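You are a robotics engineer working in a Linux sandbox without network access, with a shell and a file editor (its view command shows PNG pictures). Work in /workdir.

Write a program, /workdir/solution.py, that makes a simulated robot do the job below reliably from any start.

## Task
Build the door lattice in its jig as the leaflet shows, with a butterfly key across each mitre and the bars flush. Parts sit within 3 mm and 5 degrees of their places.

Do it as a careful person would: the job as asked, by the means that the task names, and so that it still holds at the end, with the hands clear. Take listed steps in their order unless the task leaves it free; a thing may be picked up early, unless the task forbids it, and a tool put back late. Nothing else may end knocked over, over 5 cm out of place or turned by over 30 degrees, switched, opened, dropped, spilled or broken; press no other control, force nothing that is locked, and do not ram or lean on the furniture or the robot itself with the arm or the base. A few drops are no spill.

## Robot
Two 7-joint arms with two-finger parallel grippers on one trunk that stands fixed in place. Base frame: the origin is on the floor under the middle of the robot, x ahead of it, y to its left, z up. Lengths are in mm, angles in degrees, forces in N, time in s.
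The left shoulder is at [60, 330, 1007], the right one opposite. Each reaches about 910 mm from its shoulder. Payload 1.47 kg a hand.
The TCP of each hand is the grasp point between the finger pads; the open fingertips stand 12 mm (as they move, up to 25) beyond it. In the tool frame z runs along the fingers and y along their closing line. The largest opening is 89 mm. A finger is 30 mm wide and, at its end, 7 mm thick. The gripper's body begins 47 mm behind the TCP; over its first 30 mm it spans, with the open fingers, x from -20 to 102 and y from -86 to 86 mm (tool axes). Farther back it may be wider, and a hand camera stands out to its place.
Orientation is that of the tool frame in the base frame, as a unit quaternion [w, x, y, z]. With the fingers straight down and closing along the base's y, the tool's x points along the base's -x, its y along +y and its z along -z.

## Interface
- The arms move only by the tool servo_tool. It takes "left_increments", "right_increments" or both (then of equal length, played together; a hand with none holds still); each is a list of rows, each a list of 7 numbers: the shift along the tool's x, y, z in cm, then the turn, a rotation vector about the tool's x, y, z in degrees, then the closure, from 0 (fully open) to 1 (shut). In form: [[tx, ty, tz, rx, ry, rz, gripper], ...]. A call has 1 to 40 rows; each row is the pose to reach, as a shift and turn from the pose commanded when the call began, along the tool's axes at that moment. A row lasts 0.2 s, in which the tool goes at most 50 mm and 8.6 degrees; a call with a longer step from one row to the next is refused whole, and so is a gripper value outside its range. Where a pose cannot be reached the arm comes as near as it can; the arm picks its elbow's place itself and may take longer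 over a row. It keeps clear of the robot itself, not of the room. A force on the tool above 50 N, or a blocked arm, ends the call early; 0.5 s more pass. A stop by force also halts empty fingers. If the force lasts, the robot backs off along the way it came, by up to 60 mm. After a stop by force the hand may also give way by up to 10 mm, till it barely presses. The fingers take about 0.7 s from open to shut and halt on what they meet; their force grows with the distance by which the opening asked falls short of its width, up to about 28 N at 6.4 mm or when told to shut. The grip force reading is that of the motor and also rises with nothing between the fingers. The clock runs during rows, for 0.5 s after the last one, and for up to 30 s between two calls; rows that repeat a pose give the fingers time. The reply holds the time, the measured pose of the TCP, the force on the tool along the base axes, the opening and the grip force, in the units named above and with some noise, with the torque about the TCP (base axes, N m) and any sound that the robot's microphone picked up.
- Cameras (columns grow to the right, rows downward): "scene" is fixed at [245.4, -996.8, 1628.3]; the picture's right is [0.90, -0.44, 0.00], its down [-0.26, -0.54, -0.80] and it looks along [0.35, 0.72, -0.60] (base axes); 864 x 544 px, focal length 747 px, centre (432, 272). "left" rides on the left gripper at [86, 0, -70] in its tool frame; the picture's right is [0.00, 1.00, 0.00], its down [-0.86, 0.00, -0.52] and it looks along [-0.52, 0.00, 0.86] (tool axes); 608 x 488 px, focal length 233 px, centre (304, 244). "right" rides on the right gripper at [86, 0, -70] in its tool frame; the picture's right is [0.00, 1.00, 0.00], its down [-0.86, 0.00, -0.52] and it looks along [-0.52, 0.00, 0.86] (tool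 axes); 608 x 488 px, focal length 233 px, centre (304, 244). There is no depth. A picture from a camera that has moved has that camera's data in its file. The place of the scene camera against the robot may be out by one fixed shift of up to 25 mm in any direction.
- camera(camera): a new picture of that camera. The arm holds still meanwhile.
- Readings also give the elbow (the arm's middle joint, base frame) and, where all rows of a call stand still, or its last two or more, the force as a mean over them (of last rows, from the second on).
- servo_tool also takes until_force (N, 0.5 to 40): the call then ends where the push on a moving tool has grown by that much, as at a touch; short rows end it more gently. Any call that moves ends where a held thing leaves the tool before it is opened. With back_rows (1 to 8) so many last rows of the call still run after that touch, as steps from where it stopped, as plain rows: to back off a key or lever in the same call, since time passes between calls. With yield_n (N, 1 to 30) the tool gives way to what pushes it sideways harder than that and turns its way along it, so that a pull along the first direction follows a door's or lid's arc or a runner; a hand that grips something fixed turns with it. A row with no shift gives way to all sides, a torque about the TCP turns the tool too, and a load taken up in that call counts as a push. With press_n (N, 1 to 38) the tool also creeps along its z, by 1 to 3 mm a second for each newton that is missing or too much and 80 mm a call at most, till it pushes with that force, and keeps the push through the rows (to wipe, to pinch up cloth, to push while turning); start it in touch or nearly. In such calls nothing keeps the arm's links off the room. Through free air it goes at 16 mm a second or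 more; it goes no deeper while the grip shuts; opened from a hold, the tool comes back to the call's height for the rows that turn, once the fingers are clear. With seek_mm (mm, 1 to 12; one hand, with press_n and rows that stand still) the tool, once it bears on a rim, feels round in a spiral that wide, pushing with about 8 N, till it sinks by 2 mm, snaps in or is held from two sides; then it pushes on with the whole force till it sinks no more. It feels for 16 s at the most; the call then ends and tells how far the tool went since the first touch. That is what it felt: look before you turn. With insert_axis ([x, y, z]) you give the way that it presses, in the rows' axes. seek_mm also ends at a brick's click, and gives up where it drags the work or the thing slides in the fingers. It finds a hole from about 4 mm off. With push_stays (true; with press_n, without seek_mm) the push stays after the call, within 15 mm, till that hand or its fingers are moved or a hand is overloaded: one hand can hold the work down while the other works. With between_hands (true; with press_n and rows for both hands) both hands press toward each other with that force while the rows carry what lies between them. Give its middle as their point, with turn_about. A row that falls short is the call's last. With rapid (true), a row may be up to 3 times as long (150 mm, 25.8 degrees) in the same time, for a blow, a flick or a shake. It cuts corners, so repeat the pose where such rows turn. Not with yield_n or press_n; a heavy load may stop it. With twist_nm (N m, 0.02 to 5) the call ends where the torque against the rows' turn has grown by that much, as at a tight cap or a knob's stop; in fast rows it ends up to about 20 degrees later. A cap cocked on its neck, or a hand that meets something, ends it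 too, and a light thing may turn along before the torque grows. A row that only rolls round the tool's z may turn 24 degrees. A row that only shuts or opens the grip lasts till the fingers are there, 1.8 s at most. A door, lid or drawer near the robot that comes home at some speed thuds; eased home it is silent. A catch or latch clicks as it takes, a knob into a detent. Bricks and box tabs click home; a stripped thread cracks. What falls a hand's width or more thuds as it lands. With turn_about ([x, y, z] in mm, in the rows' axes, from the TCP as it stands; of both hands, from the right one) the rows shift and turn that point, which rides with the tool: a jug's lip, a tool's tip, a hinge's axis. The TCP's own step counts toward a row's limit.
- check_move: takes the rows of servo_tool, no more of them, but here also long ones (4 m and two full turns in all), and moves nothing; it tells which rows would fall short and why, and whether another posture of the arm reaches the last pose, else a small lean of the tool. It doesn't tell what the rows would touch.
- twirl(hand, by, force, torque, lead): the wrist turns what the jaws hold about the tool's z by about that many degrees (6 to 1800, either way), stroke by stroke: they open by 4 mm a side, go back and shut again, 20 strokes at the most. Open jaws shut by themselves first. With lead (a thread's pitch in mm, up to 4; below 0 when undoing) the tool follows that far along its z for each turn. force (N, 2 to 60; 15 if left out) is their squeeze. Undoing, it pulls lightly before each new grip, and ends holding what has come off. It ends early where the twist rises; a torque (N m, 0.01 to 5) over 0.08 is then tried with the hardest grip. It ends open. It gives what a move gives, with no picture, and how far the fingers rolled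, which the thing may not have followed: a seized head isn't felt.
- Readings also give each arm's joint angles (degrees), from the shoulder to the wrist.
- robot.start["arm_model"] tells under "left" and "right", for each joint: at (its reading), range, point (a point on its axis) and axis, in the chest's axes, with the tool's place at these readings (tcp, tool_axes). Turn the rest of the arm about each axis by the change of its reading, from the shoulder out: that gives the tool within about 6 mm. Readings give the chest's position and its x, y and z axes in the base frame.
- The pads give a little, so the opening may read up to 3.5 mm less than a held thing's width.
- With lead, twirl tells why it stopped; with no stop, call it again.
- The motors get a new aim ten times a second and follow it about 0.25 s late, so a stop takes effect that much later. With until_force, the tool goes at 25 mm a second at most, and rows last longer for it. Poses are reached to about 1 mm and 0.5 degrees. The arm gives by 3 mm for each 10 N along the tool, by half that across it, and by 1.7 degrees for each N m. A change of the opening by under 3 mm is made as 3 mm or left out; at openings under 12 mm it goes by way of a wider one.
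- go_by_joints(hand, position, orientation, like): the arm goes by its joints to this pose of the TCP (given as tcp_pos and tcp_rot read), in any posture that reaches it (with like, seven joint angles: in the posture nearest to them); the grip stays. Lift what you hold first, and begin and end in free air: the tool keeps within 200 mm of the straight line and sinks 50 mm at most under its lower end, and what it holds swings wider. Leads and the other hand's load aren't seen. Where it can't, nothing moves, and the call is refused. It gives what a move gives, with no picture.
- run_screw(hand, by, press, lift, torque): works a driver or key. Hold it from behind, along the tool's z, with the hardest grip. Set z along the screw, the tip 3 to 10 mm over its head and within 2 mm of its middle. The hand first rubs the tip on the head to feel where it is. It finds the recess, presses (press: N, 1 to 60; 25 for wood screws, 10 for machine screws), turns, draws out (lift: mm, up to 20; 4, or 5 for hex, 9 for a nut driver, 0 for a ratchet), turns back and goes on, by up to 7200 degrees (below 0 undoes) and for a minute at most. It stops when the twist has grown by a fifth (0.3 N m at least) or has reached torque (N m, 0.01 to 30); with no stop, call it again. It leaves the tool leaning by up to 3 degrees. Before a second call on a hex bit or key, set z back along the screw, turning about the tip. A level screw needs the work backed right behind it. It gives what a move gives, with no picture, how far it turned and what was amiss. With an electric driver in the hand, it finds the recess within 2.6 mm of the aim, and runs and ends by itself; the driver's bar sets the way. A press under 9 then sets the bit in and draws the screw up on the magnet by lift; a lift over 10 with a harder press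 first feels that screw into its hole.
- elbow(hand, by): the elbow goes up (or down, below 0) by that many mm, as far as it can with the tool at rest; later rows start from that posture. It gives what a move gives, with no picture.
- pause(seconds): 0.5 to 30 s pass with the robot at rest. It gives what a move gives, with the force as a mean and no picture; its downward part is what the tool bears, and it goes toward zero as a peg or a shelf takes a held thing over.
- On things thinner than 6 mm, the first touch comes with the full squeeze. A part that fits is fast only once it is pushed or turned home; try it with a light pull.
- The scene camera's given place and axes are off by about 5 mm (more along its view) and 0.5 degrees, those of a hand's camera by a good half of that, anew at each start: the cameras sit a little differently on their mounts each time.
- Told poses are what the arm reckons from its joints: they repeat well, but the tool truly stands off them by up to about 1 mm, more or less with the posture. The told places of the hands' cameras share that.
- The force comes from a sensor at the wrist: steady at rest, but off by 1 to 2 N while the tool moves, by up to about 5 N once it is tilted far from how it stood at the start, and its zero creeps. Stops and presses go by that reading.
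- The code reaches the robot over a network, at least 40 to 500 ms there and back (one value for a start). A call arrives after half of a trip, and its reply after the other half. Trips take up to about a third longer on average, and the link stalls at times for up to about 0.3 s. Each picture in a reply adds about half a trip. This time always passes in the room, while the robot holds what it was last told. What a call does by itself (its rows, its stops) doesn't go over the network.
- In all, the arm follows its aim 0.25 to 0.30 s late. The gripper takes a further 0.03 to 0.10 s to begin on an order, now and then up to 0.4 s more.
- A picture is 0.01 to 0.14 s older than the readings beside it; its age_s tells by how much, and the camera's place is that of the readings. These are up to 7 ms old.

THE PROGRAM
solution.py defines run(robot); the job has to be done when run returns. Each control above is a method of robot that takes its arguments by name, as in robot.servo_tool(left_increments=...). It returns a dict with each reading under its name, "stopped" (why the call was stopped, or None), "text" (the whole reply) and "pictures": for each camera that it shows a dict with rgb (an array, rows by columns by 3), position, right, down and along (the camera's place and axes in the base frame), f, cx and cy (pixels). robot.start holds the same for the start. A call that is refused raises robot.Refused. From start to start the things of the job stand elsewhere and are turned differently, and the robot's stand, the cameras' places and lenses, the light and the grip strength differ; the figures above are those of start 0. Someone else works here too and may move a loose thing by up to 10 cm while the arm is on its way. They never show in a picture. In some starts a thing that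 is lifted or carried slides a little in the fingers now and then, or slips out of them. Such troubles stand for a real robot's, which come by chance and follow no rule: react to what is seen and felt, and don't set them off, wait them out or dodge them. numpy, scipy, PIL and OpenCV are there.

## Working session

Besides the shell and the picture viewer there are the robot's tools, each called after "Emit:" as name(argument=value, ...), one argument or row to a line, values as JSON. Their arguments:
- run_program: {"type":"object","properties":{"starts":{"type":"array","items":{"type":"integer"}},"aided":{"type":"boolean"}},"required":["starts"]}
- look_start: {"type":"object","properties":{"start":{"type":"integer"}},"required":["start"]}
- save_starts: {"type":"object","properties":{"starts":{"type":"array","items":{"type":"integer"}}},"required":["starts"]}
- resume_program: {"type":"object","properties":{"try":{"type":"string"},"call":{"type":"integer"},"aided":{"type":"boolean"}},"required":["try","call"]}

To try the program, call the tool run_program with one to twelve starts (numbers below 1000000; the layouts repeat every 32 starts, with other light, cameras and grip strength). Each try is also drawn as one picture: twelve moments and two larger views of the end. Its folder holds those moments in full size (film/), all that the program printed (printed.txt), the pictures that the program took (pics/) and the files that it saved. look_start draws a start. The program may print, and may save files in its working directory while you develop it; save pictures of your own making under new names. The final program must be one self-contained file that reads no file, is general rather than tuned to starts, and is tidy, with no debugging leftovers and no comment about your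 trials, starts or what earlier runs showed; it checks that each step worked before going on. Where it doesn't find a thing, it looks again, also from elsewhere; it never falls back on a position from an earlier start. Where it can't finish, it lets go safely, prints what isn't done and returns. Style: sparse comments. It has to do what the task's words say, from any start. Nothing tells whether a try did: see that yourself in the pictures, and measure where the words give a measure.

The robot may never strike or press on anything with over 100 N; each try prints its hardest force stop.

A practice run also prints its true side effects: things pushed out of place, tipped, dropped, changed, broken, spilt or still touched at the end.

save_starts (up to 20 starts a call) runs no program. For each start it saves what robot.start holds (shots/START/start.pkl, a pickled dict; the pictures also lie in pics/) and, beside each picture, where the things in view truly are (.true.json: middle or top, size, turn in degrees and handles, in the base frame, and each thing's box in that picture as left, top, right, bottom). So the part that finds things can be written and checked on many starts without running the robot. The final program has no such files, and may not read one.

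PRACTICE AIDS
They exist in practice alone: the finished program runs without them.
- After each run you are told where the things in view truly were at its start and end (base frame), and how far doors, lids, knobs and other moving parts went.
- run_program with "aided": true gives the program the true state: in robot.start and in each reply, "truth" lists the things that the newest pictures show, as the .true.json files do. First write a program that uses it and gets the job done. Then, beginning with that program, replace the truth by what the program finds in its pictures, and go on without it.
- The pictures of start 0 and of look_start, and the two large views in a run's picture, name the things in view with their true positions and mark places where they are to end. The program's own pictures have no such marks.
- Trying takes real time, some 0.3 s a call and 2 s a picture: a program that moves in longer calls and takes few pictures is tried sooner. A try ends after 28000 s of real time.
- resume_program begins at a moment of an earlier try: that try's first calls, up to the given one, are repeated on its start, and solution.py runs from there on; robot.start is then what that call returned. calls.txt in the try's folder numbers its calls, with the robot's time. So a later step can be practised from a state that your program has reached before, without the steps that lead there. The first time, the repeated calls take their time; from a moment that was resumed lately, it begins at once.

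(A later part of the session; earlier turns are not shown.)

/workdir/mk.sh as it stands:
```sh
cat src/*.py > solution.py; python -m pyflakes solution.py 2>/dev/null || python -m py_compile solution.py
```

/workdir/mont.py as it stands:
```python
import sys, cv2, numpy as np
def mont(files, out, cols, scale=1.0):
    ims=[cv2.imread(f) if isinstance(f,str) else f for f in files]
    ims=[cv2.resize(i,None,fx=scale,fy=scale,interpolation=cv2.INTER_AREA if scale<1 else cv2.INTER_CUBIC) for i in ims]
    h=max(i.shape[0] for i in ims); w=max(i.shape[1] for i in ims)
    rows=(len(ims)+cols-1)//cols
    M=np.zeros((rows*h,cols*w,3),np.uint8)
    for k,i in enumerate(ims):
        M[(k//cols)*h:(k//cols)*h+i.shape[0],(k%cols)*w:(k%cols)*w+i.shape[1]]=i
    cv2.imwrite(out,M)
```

```bash
cd /workdir && cat src/f_bench.py src/g_job.py src/z_run.py
```

```text
# The bench

class Bench:
    """The arms, what is known of the things on the bench, and the ways to look at them."""

    def __init__(self, robot):
        self.arms = [Arm(robot, side) for side in ("left", "right")]
        self.jig, self.rack, self.things, self.edges = None, None, [], None

    @property
    def level(self):
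        return self.jig.pose[2, 3] if self.jig else BENCH_HEIGHT

    def spot(self, x, y):
        return apply(self.jig.pose, (x, y, 0))

    def others(self, part):
        return [thing for thing in self.things if thing is not part]

    def loose(self, *kinds):
        return [thing for thing in self.things if thing.kind in kinds and not thing.settled]

    def missing(self, *kinds):
        return [kind for kind in kinds if sum(thing.kind == kind for thing in self.things) < 4]

    def aloft(self, arm, pose):
        lowest = min(apply(pose, arm.outline())[:, 2].min(), pose[2, 3] - 37)
        return raised(pose, max(0, self.level + TRAVEL_HEIGHT - lowest))

    def rise(self, arm):
        if apart(arm.aim, self.aloft(arm, arm.aim))[0] > 3:
            arm.glide(self.aloft(arm, arm.aim), stride=10)

    def cross(self, arm, goal):
        """Goes over the bench, by way of the front if the leaflet is in the way."""
        self.rise(arm)
        if min(leaflet_gap(self.jig, apply(pose, arm.outline())) for pose in arm.sweep(goal)[1:-1]) < 20:
            for pose in (arm.aim, goal):
                back = self.spot(-30, 0)[0] - pose[0, 3]
                if back < -5:
                    arm.swing(frame((back, 0, 0)) @ pose)
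        arm.swing(goal)

    def park(self, arm):
        goal = leaning((400, 520 * arm.sign, self.level + 260), 0, 10)
        if apart(arm.pose, goal)[0] > 20:
            self.cross(arm, goal)

    def travel(self, arm, goal):
        """Sends the other arm aside and goes to the goal from above."""
        self.park(self.arms[arm is self.arms[0]])
        above = self.aloft(arm, goal)
        self.cross(arm, above)
        if apart(above, goal)[0] > 1 and arm.glide(goal, stride=5, until_force=6):
            raise Trouble("the hand met something on its way down")

    def look(self, arm):
        """A picture that is placed by the nearer of jig and rack."""
        shot = arm.shoot()
        told = shot.tool
        if arm.held:
            arm.held.pose = told @ arm.grip
        landmarks = [thing for thing in self.others(self.rack) if thing.settled]
        if self.rack and apart(told, self.rack.pose)[0] < apart(told, self.jig.pose)[0]:
            landmarks = [self.rack]
        fit_camera(shot, self.things, landmarks)
        arm.drift = arm.bias @ told @ inv(shot.tool)
        return shot

    def visit(self, arm, poses):
        """Brings the open hand to each of the poses that it can reach, one at a time."""
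        for pose in poses:
            if arm.posture(pose) is not None:
                self.travel(arm, pose)
                if arm.closure:
                    arm.open_to(FULL_OPENING)
                yield

    def find_jig(self):
        for x, y, height in ((440, 200, 300), (400, 170, 340), (470, 260, 320)):
            for arm in self.arms:
                arm.swing(leaning((x, y * arm.sign, self.level + height), 0, 36), 0)
            for arm in self.arms[::-1]:
                for share, jig in candidates(["jig"], [arm.shoot()], [], ((650, 0), (350, 500)), self.level,
                                             freedom=NEAR_LEVEL, most=4):
                    dbg('jig', share, six(jig.pose))  # DBG
                    if share > 0.6:
                        self.jig = Thing("jig", flat(*jig.pose[:3, 3], (yaw_of(jig.pose) + 45) % 90 - 45), True)
                        self.things.append(self.jig)
                        return
        raise Trouble("the jig wasn't found")

    def calibrate(self, arm):
        """Learns how the camera sits on the hand; gives the jig's pose as this arm reckons it."""
        shots, jig = [], Thing("jig", self.jig.pose)
        angles = ((0, 22), (50, 35), (115, 5), (0, 52), (-50, 35), (-115, 5), (0, -8))
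        for distance in (260, 300, 230):
            poses = [viewpoint(arm, self.jig, self.spot(-20, 0), distance, *angle) for angle in angles]
            shots += [arm.shoot() for _ in self.visit(arm, poses)]
            error = fit_mount(shots, jig)
            if error is not None:
                arm.mount_error = error
                return jig.pose
        raise Trouble("the jig can't be seen well enough")

    def tour(self, count):
        """Looks over the whole bench, from other places each time, and takes stock."""
        stops = ((-150, 90, 18), (-150, 270, 18), (-150, 450, 18), (110, 460, 36), (90, 280, 33), (50, 90, 25))
        distance, twist = ((230, 0), (280, 35), (250, -35))[count % 3]
        shots, region = [], (self.spot(60, 0)[:2], (305, 600 + 40 * min(count, 2)))
        for arm in self.arms:
            poses = [viewpoint(arm, self.jig, self.spot(x, y * arm.sign), distance, twist * arm.sign, lean)
                     for x, y, lean in stops]
            shots += [self.look(arm) for _ in self.visit(arm, poses)]
        dbg('tour', shots=shots, things=self.things)  # DBG
        for share, rack in () if self.rack else candidates(["rack"], shots, self.things, region, self.level, most=4):
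            if share > 0.5:
                self.rack, rack.settled = rack, True
                self.things.append(rack)
                break
        self.take_stock(shots, region)
        if self.rack:
            likeness(self.rack, shots, self.things)

    def survey(self):
        self.find_jig()
        left, right = self.arms
        self.jig.pose = self.calibrate(right)
        left.bias = self.calibrate(left) @ inv(self.jig.pose)
        for count in range(3):
            if self.missing(*GRIPS):
                self.tour(count)
        self.edges = ConvexHull(np.vstack([thing.hull[:, :2] for thing in self.things])).equations

    def inspect(self, point, distance=220):
        """Pictures of a place from three sides."""
        point = np.array([*point[:2], self.level + 15])
        arm = min(self.arms, key=lambda arm: np.linalg.norm(point - arm.shoulder)
                  + 0.3 * np.linalg.norm(point - arm.pose[:3, 3]))
        poses = [viewpoint(arm, self.jig, point, distance, *angle) for angle in ((55, 36), (0, 16), (-55, 36))]
        shots = [self.look(arm) for _ in self.visit(arm, poses)]
        if not shots:
            raise Trouble("a place can't be looked at")
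        dbg('inspect', point, shots=shots, things=self.things)  # DBG
        return shots

    def take_stock(self, shots, region):
        """Forgets the loose parts that aren't where they were, and seeks all that are missing."""
        for part in self.loose(*GRIPS):
            within = (np.abs(part.pose[:2, 3] - region[0]) < region[1]).all()
            if within and likeness(part, shots, self.things, unseen=1.0) < 0.72:
                dbg('gone', part.kind, six(part.pose), part.note)  # DBG
                self.things.remove(part)
        searches = [(kinds, region, 0) for kinds in (["rail"], BARS, ["key"])]
        if self.rack:
            searches.insert(1, (BARS, (self.rack.pose[:2, 3], (115, 130)), 5))
        for kinds, area, height in searches:
            for share, part in candidates(kinds, shots, self.things, area, self.level + height) if self.missing(*kinds) else ():
                if share > 0.76 and self.missing(part.kind):
                    dbg('found', part.kind, round(share, 2), six(part.pose))  # DBG
                    self.things.append(part)
                if not self.missing(*kinds):
                    break
        for kind in self.missing(*GRIPS):
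            options = [option for turn, height in itertools.product(((0, 0, 0), *TOPPLED[kind]), (0, 10, 22, 30))
                       for option in candidates([kind], shots, self.things, region, self.level + height,
                                                resting(kind, turn), ANYHOW, 2)]
            share, part = max(options, key=merit, default=(0, None))
            if part: dbg('anyhow', kind, round(share, 2), six(part.pose), np.round(sorted(o[0] for o in options)[::-1][:6], 2))  # DBG
            if share > 0.76:
                self.things.append(part)

    def free_spots(self, part, lying=np.eye(4)):
        """Poses with room all round, amid the things that show where the bench is; handy ones first."""
        others = self.others(part)
        taken = cKDTree(np.vstack([apply(thing.pose, thing.shape.points)[:, :2] for thing in others]))
        fixtures = [thing for thing in others if thing.kind in FIXTURES]
        spots = [self.spot(x, y) for x in range(-215, 100, 15) for y in range(-450, 500, 50)]
        used = []
        for spot, yaw in itertools.product(sorted(spots, key=lambda s: np.hypot(s[0] - 480, s[1])), range(0, 360, 30)):
            pose = flat(*spot, yaw) @ lying
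            points = apply(pose, part.shape.points[::12])
            if ((points[:, :2] @ self.edges[:, :2].T + self.edges[:, 2]).max() < 0
                    and all(yaw != old or np.linalg.norm(spot - at) > 90 for at, old in used)
                    and not any(t.shape.contains(apply(inv(t.pose), [spot + (0, 0, 3)]))[0] for t in fixtures)
                    and taken.query(points[:, :2])[0].min() > 18 and leaflet_gap(self.jig, points) > 20):
                used.append((spot, yaw))
                yield pose


# The job

class Builder(Bench):
    def __init__(self, robot):
        super().__init__(robot)
        self.placed, self.current = {}, None
        self.setbacks = collections.Counter()

    def holds(self, part, pose, picking=True, grips=None):
        return holds(self.jig, self.others(part), self.arms, Thing(part.kind, pose), grips or GRIPS[part.kind], picking)

    def on_jig(self, part):
        return (np.abs(apply(inv(self.jig.pose) @ part.pose, part.shape.points)[:, :2]) < JIG_HALF - 8).all(1).any()

    def choose(self, kind, goal):
        """A plan that brings a part to the goal, or else to where it can be taken in a better way."""
        parts = [part for part in self.loose(kind) if self.on_jig(part)] or self.loose(kind)
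        takes = {part: self.holds(part, part.pose) for part in parts}
        gives = self.holds(parts[0], goal, False)
        plan = (cheapest(best_plan(part, takes[part], gives, self.setbacks) for part in parts)
                or cheapest(self.stopover(part, takes[part], gives) for part in parts if takes[part]))
        if plan is None:
            self.current = parts[0]
            raise Trouble(f"no {kind} lies so that it can be taken")
        return plan

    def stopover(self, part, takes, gives):
        plans = []
        for pose in itertools.islice(self.free_spots(part), 70):
            there = self.holds(part, pose)
            first = best_plan(part, takes, there, self.setbacks)
            if first:
                second = best_plan(part, there, gives, self.setbacks)
                plans.append(first._replace(cost=first.cost + (second.cost if second else 100)))
            if sum(plan.cost < 100 for plan in plans) > 7:
                break
        return cheapest(plans)

    def check_held(self, arm):
        """Measures how the part sits in the fingers."""
        shot, part = self.look(arm), arm.held
        part.pose = shot.tool @ arm.grip
        expected, pads = part.hull, shot.tool @ frame((0, 0, 15))
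        share = fit_thing(part, [shot], self.things, (2, 2, 0.02, 0.02, 0.01, 1))
        dbg('held', round(share, 2), 'slip', six(inv(shot.tool @ arm.grip) @ part.pose), 'drift', six(inv(shot.tool) @ inv(arm.bias) @ arm.drift @ shot.tool)[:3], 'w', arm.opening, shot=shot, things=self.things)  # DBG
        if share < 0.8:
            for x, z, turn in itertools.product((0, -5, 5), repeat=3):
                slid = Thing(part.kind, pads @ frame((x, 0, z), (0, turn, 0)) @ inv(pads) @ shot.tool @ arm.grip)
                fit = fit_thing(slid, [shot], self.others(part), (5, 0.5, 5, 0.1, 5, 0.3), (7, 5, 3, 2, 1.5), pads)
                fit -= 0.05 + 0.005 * np.abs(slid.hull - expected).max()
                if fit > share:
                    share, part.pose = fit, slid.pose
            dbg('  WIDE', round(share, 2), six(inv(shot.tool @ arm.grip) @ part.pose))  # DBG
        if share < 0.5:
            raise Trouble(f"the {part.kind} has slid in the fingers")
        arm.grip = inv(shot.tool) @ part.pose

    def take(self, plan):
        arm, part, grip = plan.arm, plan.part, plan.grip
        part.pose = plan.start
        self.travel(arm, self.aloft(arm, arm.bias @ part.pose @ grip.pose))
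        arm.open_to(65)
        for height in (24, 0):
            shot = self.look(arm)
            before = part.pose  # DBG
            share = fit_thing(part, [shot], self.things, ON_LEVEL, (7, 4, 3, 2, 1.5) if height else (5, 3, 2, 1.5))
            dbg('seen', round(share, 2), six(inv(before) @ part.pose), 'drift', six(inv(shot.tool) @ inv(arm.bias) @ arm.drift @ shot.tool)[:3], arm.opening, shot=shot, things=self.things)  # DBG
            if share < 0.45:
                raise Trouble(f"the {part.kind} isn't where it was")
            arm.closure = 1 - plan.opening / FULL_OPENING
            goal = arm.drift @ raised(part.pose, height) @ grip.pose
            arm.glide(raised(goal, arm.aim[2, 3] - goal[2, 3] - 1), goal, stride=4, until_force=4)
            if apart(arm.pose, goal)[0] > 2.5:
                dbg('short', six(inv(goal) @ arm.pose), arm.opening)  # DBG
                raise Trouble(f"the fingers didn't get round the {part.kind}")
        arm.open_to(0)
        if abs(arm.opening - grip.width) > 2:
            dbg('width', arm.opening)  # DBG
            arm.open_to(max(plan.opening, arm.opening + 3.4))
            raise Trouble(f"the fingers didn't shut on the {part.kind}")
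        arm.held, arm.width, arm.grip = part, arm.opening, inv(arm.aim) @ arm.drift @ part.pose
        self.rise(arm)
        self.check_held(arm)

    def release(self, arm):
        arm.held.pose, arm.held = inv(arm.drift) @ arm.pose @ arm.grip, None
        for spare in (3.4, 4.2, 6):
            if arm.opening < arm.width + 1:
                arm.open_to(arm.width + spare)
        dbg('  open', arm.width, arm.opening, arm.force)  # DBG
        self.rise(arm)

    def set_down(self, arm, pose):
        self.travel(arm, self.aloft(arm, arm.bias @ pose @ inv(arm.grip)))
        with contextlib.suppress(Trouble):
            self.check_held(arm)
        arm.glide(arm.drift @ raised(pose, -6) @ inv(arm.grip), stride=4, until_force=4)
        self.release(arm)

    def insert(self, arm, goal):
        def tool(height):
            return arm.drift @ raised(goal, height) @ inv(arm.grip)

        rim = self.level + FRAME_TOP - goal[2, 3]
        arm.drift = arm.bias
        self.travel(arm, self.aloft(arm, tool(0)))
        self.check_held(arm)
        for radius in (1.0, 1.2, 1.6, 2.2, 2.8):
            arm.glide(tool(rim + 4), stride=5, until_force=10)
            self.check_held(arm)
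            arm.glide(tool(rim + 2.5), stride=2)
            left = arm.work_down(tool(0), 5 if arm.held.kind == "rail" else 8, radius)
            dbg('  insert', round(left, 2), six(inv(goal) @ inv(arm.drift) @ arm.pose @ arm.grip), arm.force)  # DBG
            if left < 2:
                self.release(arm)
                return
        raise Trouble(f"the {arm.held.kind} didn't go in")

    def measure(self, arm, part):
        """Fits the part to two pictures from the raised hand."""
        arm.open_to(70)
        shots = [self.look(arm)]
        across = flat(0, 0, 0, yaw_of(part.pose))[:3, 1] if part.kind != "key" else np.array([1.0, 0, 0])
        toward = np.sign(across @ (-2, np.sign(arm.shoulder[1] - arm.aim[1, 3]), 0))
        arm.glide(frame(60 * toward * across) @ arm.aim)
        shots.append(self.look(arm))
        share = fit_thing(part, shots, self.things, (4, 4, 4, 1, 2, 3), (6, 4, 3, 2, 1.5))
        dbg('measured', round(share, 2), shots=shots, things=self.things)  # DBG
        if share < 0.45:
            raise Trouble(f"the {part.kind} isn't where it was put")

    def press(self, part):
        """Works the higher end of a part down with the shut fingers."""
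        rise = part.pose[2, 0] * part.shape.high[0]
        x = np.sign(rise) * 46 * (abs(rise) > 0.5 and part.kind != "key")
        top = Thing(part.kind, part.pose if part.up[2] > 0 else like_poses(part.kind, part.pose)[-1])
        grips = [Grip((x, 0, part.shape.high[2] + abs(rise) + 3), heading, lean, 0, lean / 40, (0,))
                 for heading, lean in itertools.product(range(0, 360, 45), (10, 25, 40))]
        ways = {way: hold._replace(pose=top.pose) for way, hold in self.holds(part, top.pose, grips=grips).items()
                if np.allclose(hold.pose, top.pose)}
        plan = best_plan(part, ways, ways, self.setbacks)
        if plan is None:
            raise Trouble(f"the {part.kind} can't be pressed")
        arm = plan.arm
        self.travel(arm, self.aloft(arm, arm.bias @ top.pose @ plan.grip.pose))
        self.look(arm)
        arm.open_to(0)
        left = arm.work_down(arm.drift @ raised(top.pose, -2 * abs(rise) - 14) @ plan.grip.pose, 12, 1.5)
        dbg('pressed', plan.grip.note, left)  # DBG
        self.rise(arm)
        self.measure(arm, part)

    def clear_hands(self):
        """Puts down what a hand still holds, and lifts both hands off the work."""
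        for arm in self.arms:
            part, arm.held = arm.held, None
            if part:
                arm.open_to(0)
            if part and arm.opening > 3:
                arm.held, arm.width = part, arm.opening
                self.rise(arm)
                self.set_down(arm, self.resting_place(arm))
            self.rise(arm)

    def resting_place(self, arm):
        part = arm.held
        part.pose = arm.pose @ arm.grip
        tip = Rotation.align_vectors([(0, 0, 1)], [part.up])[0].as_rotvec(degrees=True)
        for pose in self.free_spots(part, resting(part.kind, tip)):
            tool = pose @ inv(arm.grip)
            if (strain(arm, tool) < 1 and arm.posture(tool) is not None
                    and Relief(self.jig, self.others(part), pose[:3, 3]).clearance(raised(tool, 3), arm.width + 6) > 2):
                return pose
        raise Trouble(f"there is no room to put the {part.kind} down")

    def step(self, kind, goal, presses):
        """Does the next thing that brings a part to the goal; gives the part once it sits there."""
        part = min(self.loose(kind), key=lambda part: offsets(part, goal))
        sideways, height = offsets(part, goal)
        if sideways < 30: dbg('OFFSETS', round(sideways, 2), round(height, 2), six(inv(goal) @ min(like_poses(kind, part.pose), key=lambda p: apart(p, goal)[1])))  # DBG
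        if sideways < 2.4 and height < 2:
            return part
        if sideways < 4 and presses[part] < 2:
            self.current = part
            presses[part] += 1
            self.press(part)
            return None
        plan = self.choose(kind, goal)
        dbg('==', kind, plan.arm.side, plan.grip.note, plan.opening, round(plan.cost, 1), six(plan.start), six(plan.goal))  # DBG
        self.current, presses[plan.part] = plan.part, 0
        self.setbacks[plan.arm, plan.grip] += 0.7
        self.take(plan)
        if apart(plan.goal, goal)[0] < 1:
            self.insert(plan.arm, plan.goal)
            self.measure(plan.arm, plan.part)
        else:
            self.set_down(plan.arm, plan.goal)
            plan.part.pose = plan.goal
        return None

    def fill(self, kind, goal):
        """Sees to it that a part of this kind sits at the goal, looking round anew after each trouble."""
        presses, troubles, troubled = collections.Counter(), 0, False
        self.setbacks.clear()
        for _ in range(16):
            try:
                if troubled:
                    self.clear_hands()
                    point = self.current.pose[:2, 3]
                    self.take_stock(self.inspect(point, 200 + 25 * (troubles % 3)), (point, (230, 230)))
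                if troubled and self.missing(kind) or not self.loose(kind):
                    self.tour(troubles)
                if not self.loose(kind):
                    raise Trouble(f"no {kind} is to be seen")
                troubled, part = False, self.step(kind, goal, presses)
                if part:
                    part.pose = flat(*part.pose[:2, 3], goal[2, 3], yaw_of(part.pose))
                    part.settled = True
                    return part
            except Trouble as trouble:
                dbg('TROUBLE', trouble)  # DBG
                troubles, troubled = troubles + 1, True
        raise Trouble(f"a {kind} couldn't be fitted")

    def build(self):
        self.survey()
        self.current = self.jig
        for name, kind, place in lattice_places():
            dbg('#####', name)  # DBG
            self.placed[name] = self.fill(kind, self.jig.pose @ place)
        shots = self.inspect(self.spot(0, 0), 250)
        for name, kind, place in lattice_places():
            part = self.placed[name]
            share = fit_thing(part, shots, self.things, (4, 4, 4, 1, 2, 3), (4, 3, 2, 1.5))
            dbg('FINAL', name, round(share, 2), np.round(offsets(part, self.jig.pose @ place), 2))  # DBG
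        for arm in self.arms:
            self.park(arm)


import pickle, time, traceback
np.set_printoptions(precision=2,suppress=True,linewidth=190)
def six(T): return np.r_[T[:3,3],turn_of(T)].round(2)
def pack(s): return dict(rgb=cv2.imencode('.png',s.image.astype(np.uint8))[1],f=s.focal,cx=s.centre[0]+.5,cy=s.centre[1]+.5),s.camera,s.mount,s.opening
class Counted:
    n=0; clock=0
    def __init__(s,r): s.r=r; s.start=r.start; s.Refused=r.Refused
    def __getattr__(s,k):
        f=getattr(s.r,k)
        def g(**kw):
            if Counted.n>1500: raise RuntimeError('too long')
            Counted.n+=1; o=f(**kw); Counted.clock=o.get('clock',Counted.clock)
            st=o.get('stopped')
            if st and 'as much as was asked' not in st: print(Counted.n,'STOP',st)
            for key in o:
                if 'sound' in key or 'heard' in key: print(Counted.n,'SOUND',key,o[key])
            extra=[l for l in o['text'].splitlines() if l and not l.startswith(('clock','left_','right_','chest','stopped','picture')) and 'allow a turn' not in l]
            if extra and k!='camera': print(Counted.n,'TEXT',extra)
            return o
        return g
import builtins
def print(*a):
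    with open('log.txt','a') as f: builtins.print(*a,file=f)
def dbg(*a,shot=None,shots=None,things=None):
    print(Counted.n,*a)
    if shot is not None: pickle.dump((pack(shot),[(t.kind,t.pose,t.settled) for t in things]),open(f's{Counted.n:04d}.pkl','wb'))
    if shots is not None: pickle.dump(([pack(s) for s in shots],[(t.kind,t.pose,t.settled) for t in things]),open(f'm{Counted.n:04d}.pkl','wb'))
def run(robot):
    job=Builder(Counted(robot))
    try: job.build(); print('DONE', Counted.n, Counted.clock)
    except Exception: print(traceback.format_exc())
```

```bash
cd /workdir && sh mk.sh; ls runs | tail -5; cat off.py v4.py
```

```text
019_start59
019_start60
019_start61
019_start62
019_start63
import glob,pickle,time,sys
exec(''.join(open(f).read() for f in sorted(glob.glob('src/[a-y]_*.py'))))
from mont import mont
np.set_printoptions(precision=2,suppress=True,linewidth=170)
def survey_data(n):
    D=pickle.load(open(sorted(glob.glob(f'runs/*_start{n}/survey.pkl'))[0],'rb')); S=[]
    for side,p,pose,w in D:
        told=frame(p['position'],turn_of(np.array([p['right'],p['down'],p['along']]).T)); s=Shot(p,told,inv(pose)@told,w); s.side=side; S.append(s)
    return S
def draw(shot,things,sc=2,gam=.8):
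    im=cv2.resize((255*(shot.image[...,::-1].clip(0,255)/255.)**gam).astype(np.uint8),None,fx=sc,fy=sc,interpolation=cv2.INTER_CUBIC)
    for t in things:
        P=apply(t.pose,t.shape.points); i=shot.in_sight(P,t,things)
        for u in ((shot.project(P[i])+.5)*sc).astype(int): im[u[1],u[0]]=(0,255,255) if t.settled else (255,0,255)
    return im
JIGS={0:(722,79),1:(671,28),2:(622,129),3:(670,29),4:(720,29),5:(621,-21),6:(720,-72),7:(671,-21),8:(671,30),9:(621,79),10:(671,79),11:(621,-22),12:(620,29),13:(672,78),14:(671,-72),15:(570.5,-20.4),16:(721,28),17:(670,128),18:(722,27),19:(672,-20),20:(720,78),21:(671,-21),22:(672,77),23:(670,78),24:(721,-22),25:(622,80),26:(722,-20),27:(621,28),28:(720,78),29:(721,129),30:(720,30),31:(622,77)}
import json,os
def tour_data(n):
    J,D=pickle.load(open(sorted(glob.glob(f'runs/*_start{n}/tour.pkl'))[0],'rb'))
    return Thing('jig',J,True),[Shot(*d) for d in D]
NOM=np.eye(4); NOM[:3,:3]=np.array([[0,1,0],[-.8568,0,-.5157],[-.5157,0,.8568]]).T; NOM[:3,3]=(86,0,-70)
def pic(f,opening=89):
    j=json.load(open(f[:-3]+'json')); j['rgb']=cv2.imread(f)[...,::-1]
    return Shot(j,frame(j['position'],turn_of(np.array([j['right'],j['down'],j['along']]).T)),NOM,opening)
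def calib_data(n,side):
    d=os.path.dirname(sorted(glob.glob(f'runs/*_start{n}/tour.pkl'))[0])
    return [pic(f) for f in sorted(glob.glob(f'{d}/pics/*_{side}.png'))[2:-6]]
class FakeRobot:
    start=pickle.load(open('shots/0/start.pkl','rb'))
def scene_data(n): return [Thing(k,p) for k,p in pickle.load(open(f'tmp/scene{n}.pkl','rb'))]
def load(f):
    (p,cam,m,o),T=pickle.load(open(f,'rb')); p['rgb']=cv2.imdecode(p['rgb'],1)
    return Shot(p,cam,m,o),[Thing(*t) for t in T]
def six(T): return np.r_[T[:3,3],turn_of(T)].round(2)
def unpack(d):
    p,cam,m,o=d; p=dict(p); p['rgb']=cv2.imdecode(p['rgb'],1); return Shot(p,cam,m,o)
def tour2(n):
    J,D=pickle.load(open(sorted(glob.glob(f'runs/*_start{n}/tour2.pkl'))[-1],'rb'))
    jig=Thing('jig',J,True); S=[unpack(d) for d in D]
    own=Thing('jig',J); fit_thing(own,[S[0],S[5]],[],(9,9,9,0,0,9),(6,4,3,2))
    for s in S[:6]: s.camera=J@inv(own.pose)@s.camera
    for s in S: fit_camera(s,[jig],[jig])
    return jig,S
def dbg(*a,**k): print(*a)
def loadm(f):
    D,T=pickle.load(open(f,'rb')); return [unpack(d) for d in D],[Thing(*t) for t in T]
from off import *
ims=[]
for a in sys.argv[2:]:
    r,n,c=a.split(':')
    s,T=load(f'runs/{r}_start{n}/s{int(c):04d}.pkl'); ims.append(draw(s,T,float(sys.argv[1])))
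mont(ims,'tmp/a.png',3 if len(ims)>4 else 2)
```

Emit:
run_program(
  starts=[0,1,2,4,6,8,10,13,14,15,22,24],
)

```text
start 0: the program ran to its end; ended at 994 s after 669 calls; force stops 0; side effects: none; picture: runs/020_start0/film.png
truly, at the start (base frame, mm): 
truly, at the end (base frame, mm):

start 1: the program ran to its end; ended at 1459 s after 932 calls; force stops 0; side effects: none; picture: runs/020_start1/film.png
truly, at the start (base frame, mm): 
truly, at the end (base frame, mm): mitred side middle [671.0, 139.0, 759.0], turned 180.0 degrees; butterfly key middle [780.0, 139.0, 770.0], turned 135.0 degrees; mitred side middle [562.0, 30.0, 759.0], turned -90.0 degrees; butterfly key middle [562.0, -79.0, 770.0], turned -45.0 degrees; mitred side middle [780.0, 30.0, 759.0], turned 90.0 degrees; butterfly key middle [562.0, 139.0, 770.0], turned -135.0 degrees; mitred side middle [671.0, -79.0, 759.0], turned 0.0 degrees; butterfly key middle [780.0, -80.0, 770.0], turned 45.0 degrees; lattice bar middle [605.0, 30.0, 761.0], turned 90.0 degrees; lattice bar middle [645.0, 30.0, 761.0], turned 90.0 degrees; lattice bar middle [697.0, 30.0, 761.0], turned 90.0 degrees; lattice bar middle [737.0, 30.0, 761.0], turned 90.0 degrees; lattice bar middle [671.0, 4.0, 761.0], turned 0.0 degrees; lattice bar middle [670.0, 96.0, 761.0], turned 0.0 degrees; lattice bar middle [671.0, 56.0, 761.0], turned 0.0 degrees; lattice bar middle [671.0, -37.0, 761.0], turned 0.0 degrees

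start 2: the program ran to its end; ended at 612 s after 382 calls; force stops 0; side effects: none; picture: runs/020_start2/film.png
truly, at the start (base frame, mm): 
truly, at the end (base frame, mm):

start 4: the program ran to its end; ended at 473 s after 329 calls; force stops 0; side effects: none; picture: runs/020_start4/film.png
truly, at the start (base frame, mm): 
truly, at the end (base frame, mm):

start 6: the program ran to its end; ended at 882 s after 593 calls; force stops 0; side effects: none; picture: runs/020_start6/film.png
truly, at the start (base frame, mm): 
truly, at the end (base frame, mm):

start 8: the program ran to its end; ended at 1099 s after 603 calls; force stops 0; side effects: none; picture: runs/020_start8/film.png
truly, at the start (base frame, mm): 
truly, at the end (base frame, mm):

start 10: the program ran to its end; ended at 1046 s after 630 calls; force stops 0; side effects: none; picture: runs/020_start10/film.png
truly, at the start (base frame, mm): 
truly, at the end (base frame, mm):

start 13: the program ran to its end; ended at 799 s after 525 calls; force stops 0; side effects: none; picture: runs/020_start13/film.png
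truly, at the start (base frame, mm): 
truly, at the end (base frame, mm): mitred side middle [671.0, 189.0, 759.0], turned 180.0 degrees; butterfly key middle [562.0, 189.0, 770.0], turned 45.0 degrees; mitred side middle [780.0, 80.0, 759.0], turned 90.0 degrees; butterfly key middle [562.0, -29.0, 770.0], turned -45.0 degrees; mitred side middle [671.0, -29.0, 759.0], turned 0.0 degrees; butterfly key middle [780.0, 189.0, 770.0], turned -44.0 degrees; mitred side middle [562.0, 80.0, 759.0], turned -90.0 degrees; butterfly key middle [780.0, -29.0, 770.0], turned -135.0 degrees; lattice bar middle [737.0, 80.0, 761.0], turned -90.0 degrees; lattice bar middle [697.0, 80.0, 761.0], turned 90.0 degrees; lattice bar middle [605.0, 80.0, 761.0], turned -90.0 degrees; lattice bar middle [645.0, 80.0, 761.0], turned 90.0 degrees; lattice bar middle [671.0, 14.0, 761.0], turned 0.0 degrees; lattice bar middle [671.0, 54.0, 761.0], turned 0.0 degrees; lattice bar middle [671.0, 107.0, 761.0], turned 0.0 degrees; lattice bar middle [671.0, 147.0, 761.0], turned 0.0 degrees

start 14: the program ran to its end; ended at 534 s after 362 calls; force stops 0; side effects: none; picture: runs/020_start14/film.png
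truly, at the start (base frame, mm): 
truly, at the end (base frame, mm):

start 15: the program ran to its end; ended at 683 s after 489 calls; force stops 0; side effects: none; picture: runs/020_start15/film.png
truly, at the start (base frame, mm): 
truly, at the end (base frame, mm): mitred side middle [680.0, -21.0, 759.0], turned 90.0 degrees; butterfly key middle [461.0, 89.0, 770.0], turned -135.0 degrees; mitred side middle [462.0, -21.0, 759.0], turned -90.0 degrees; butterfly key middle [461.0, -130.0, 770.0], turned 135.0 degrees; mitred side middle [571.0, -129.0, 759.0], turned 0.0 degrees; mitred side middle [571.0, 89.0, 759.0], turned -180.0 degrees; butterfly key middle [680.0, 89.0, 770.0], turned -45.0 degrees; lattice bar middle [505.0, -21.0, 761.0], turned -90.0 degrees; lattice bar middle [545.0, -21.0, 761.0], turned 90.0 degrees; lattice bar middle [597.0, -21.0, 761.0], turned 90.0 degrees; lattice bar middle [637.0, -21.0, 761.0], turned 90.0 degrees; red door board middle [627.0, 620.0, 767.0], turned -90.0 degrees; white door board middle [671.0, 620.0, 767.0], turned -90.0 degrees; cover bead middle [650.0, -733.0, 752.0], turned 0.0 degrees; cover bead middle [650.0, -787.0, 752.0], turned 0.0 degrees

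start 22: the program ran to its end; ended at 875 s after 491 calls; force stops 0; side effects: none; picture: runs/020_start22/film.png
truly, at the start (base frame, mm): 
truly, at the end (base frame, mm):

start 24: the program ran to its end; ended at 970 s after 614 calls; force stops 0; side effects: none; picture: runs/020_start24/film.png
truly, at the start (base frame, mm): 
truly, at the end (base frame, mm):
```

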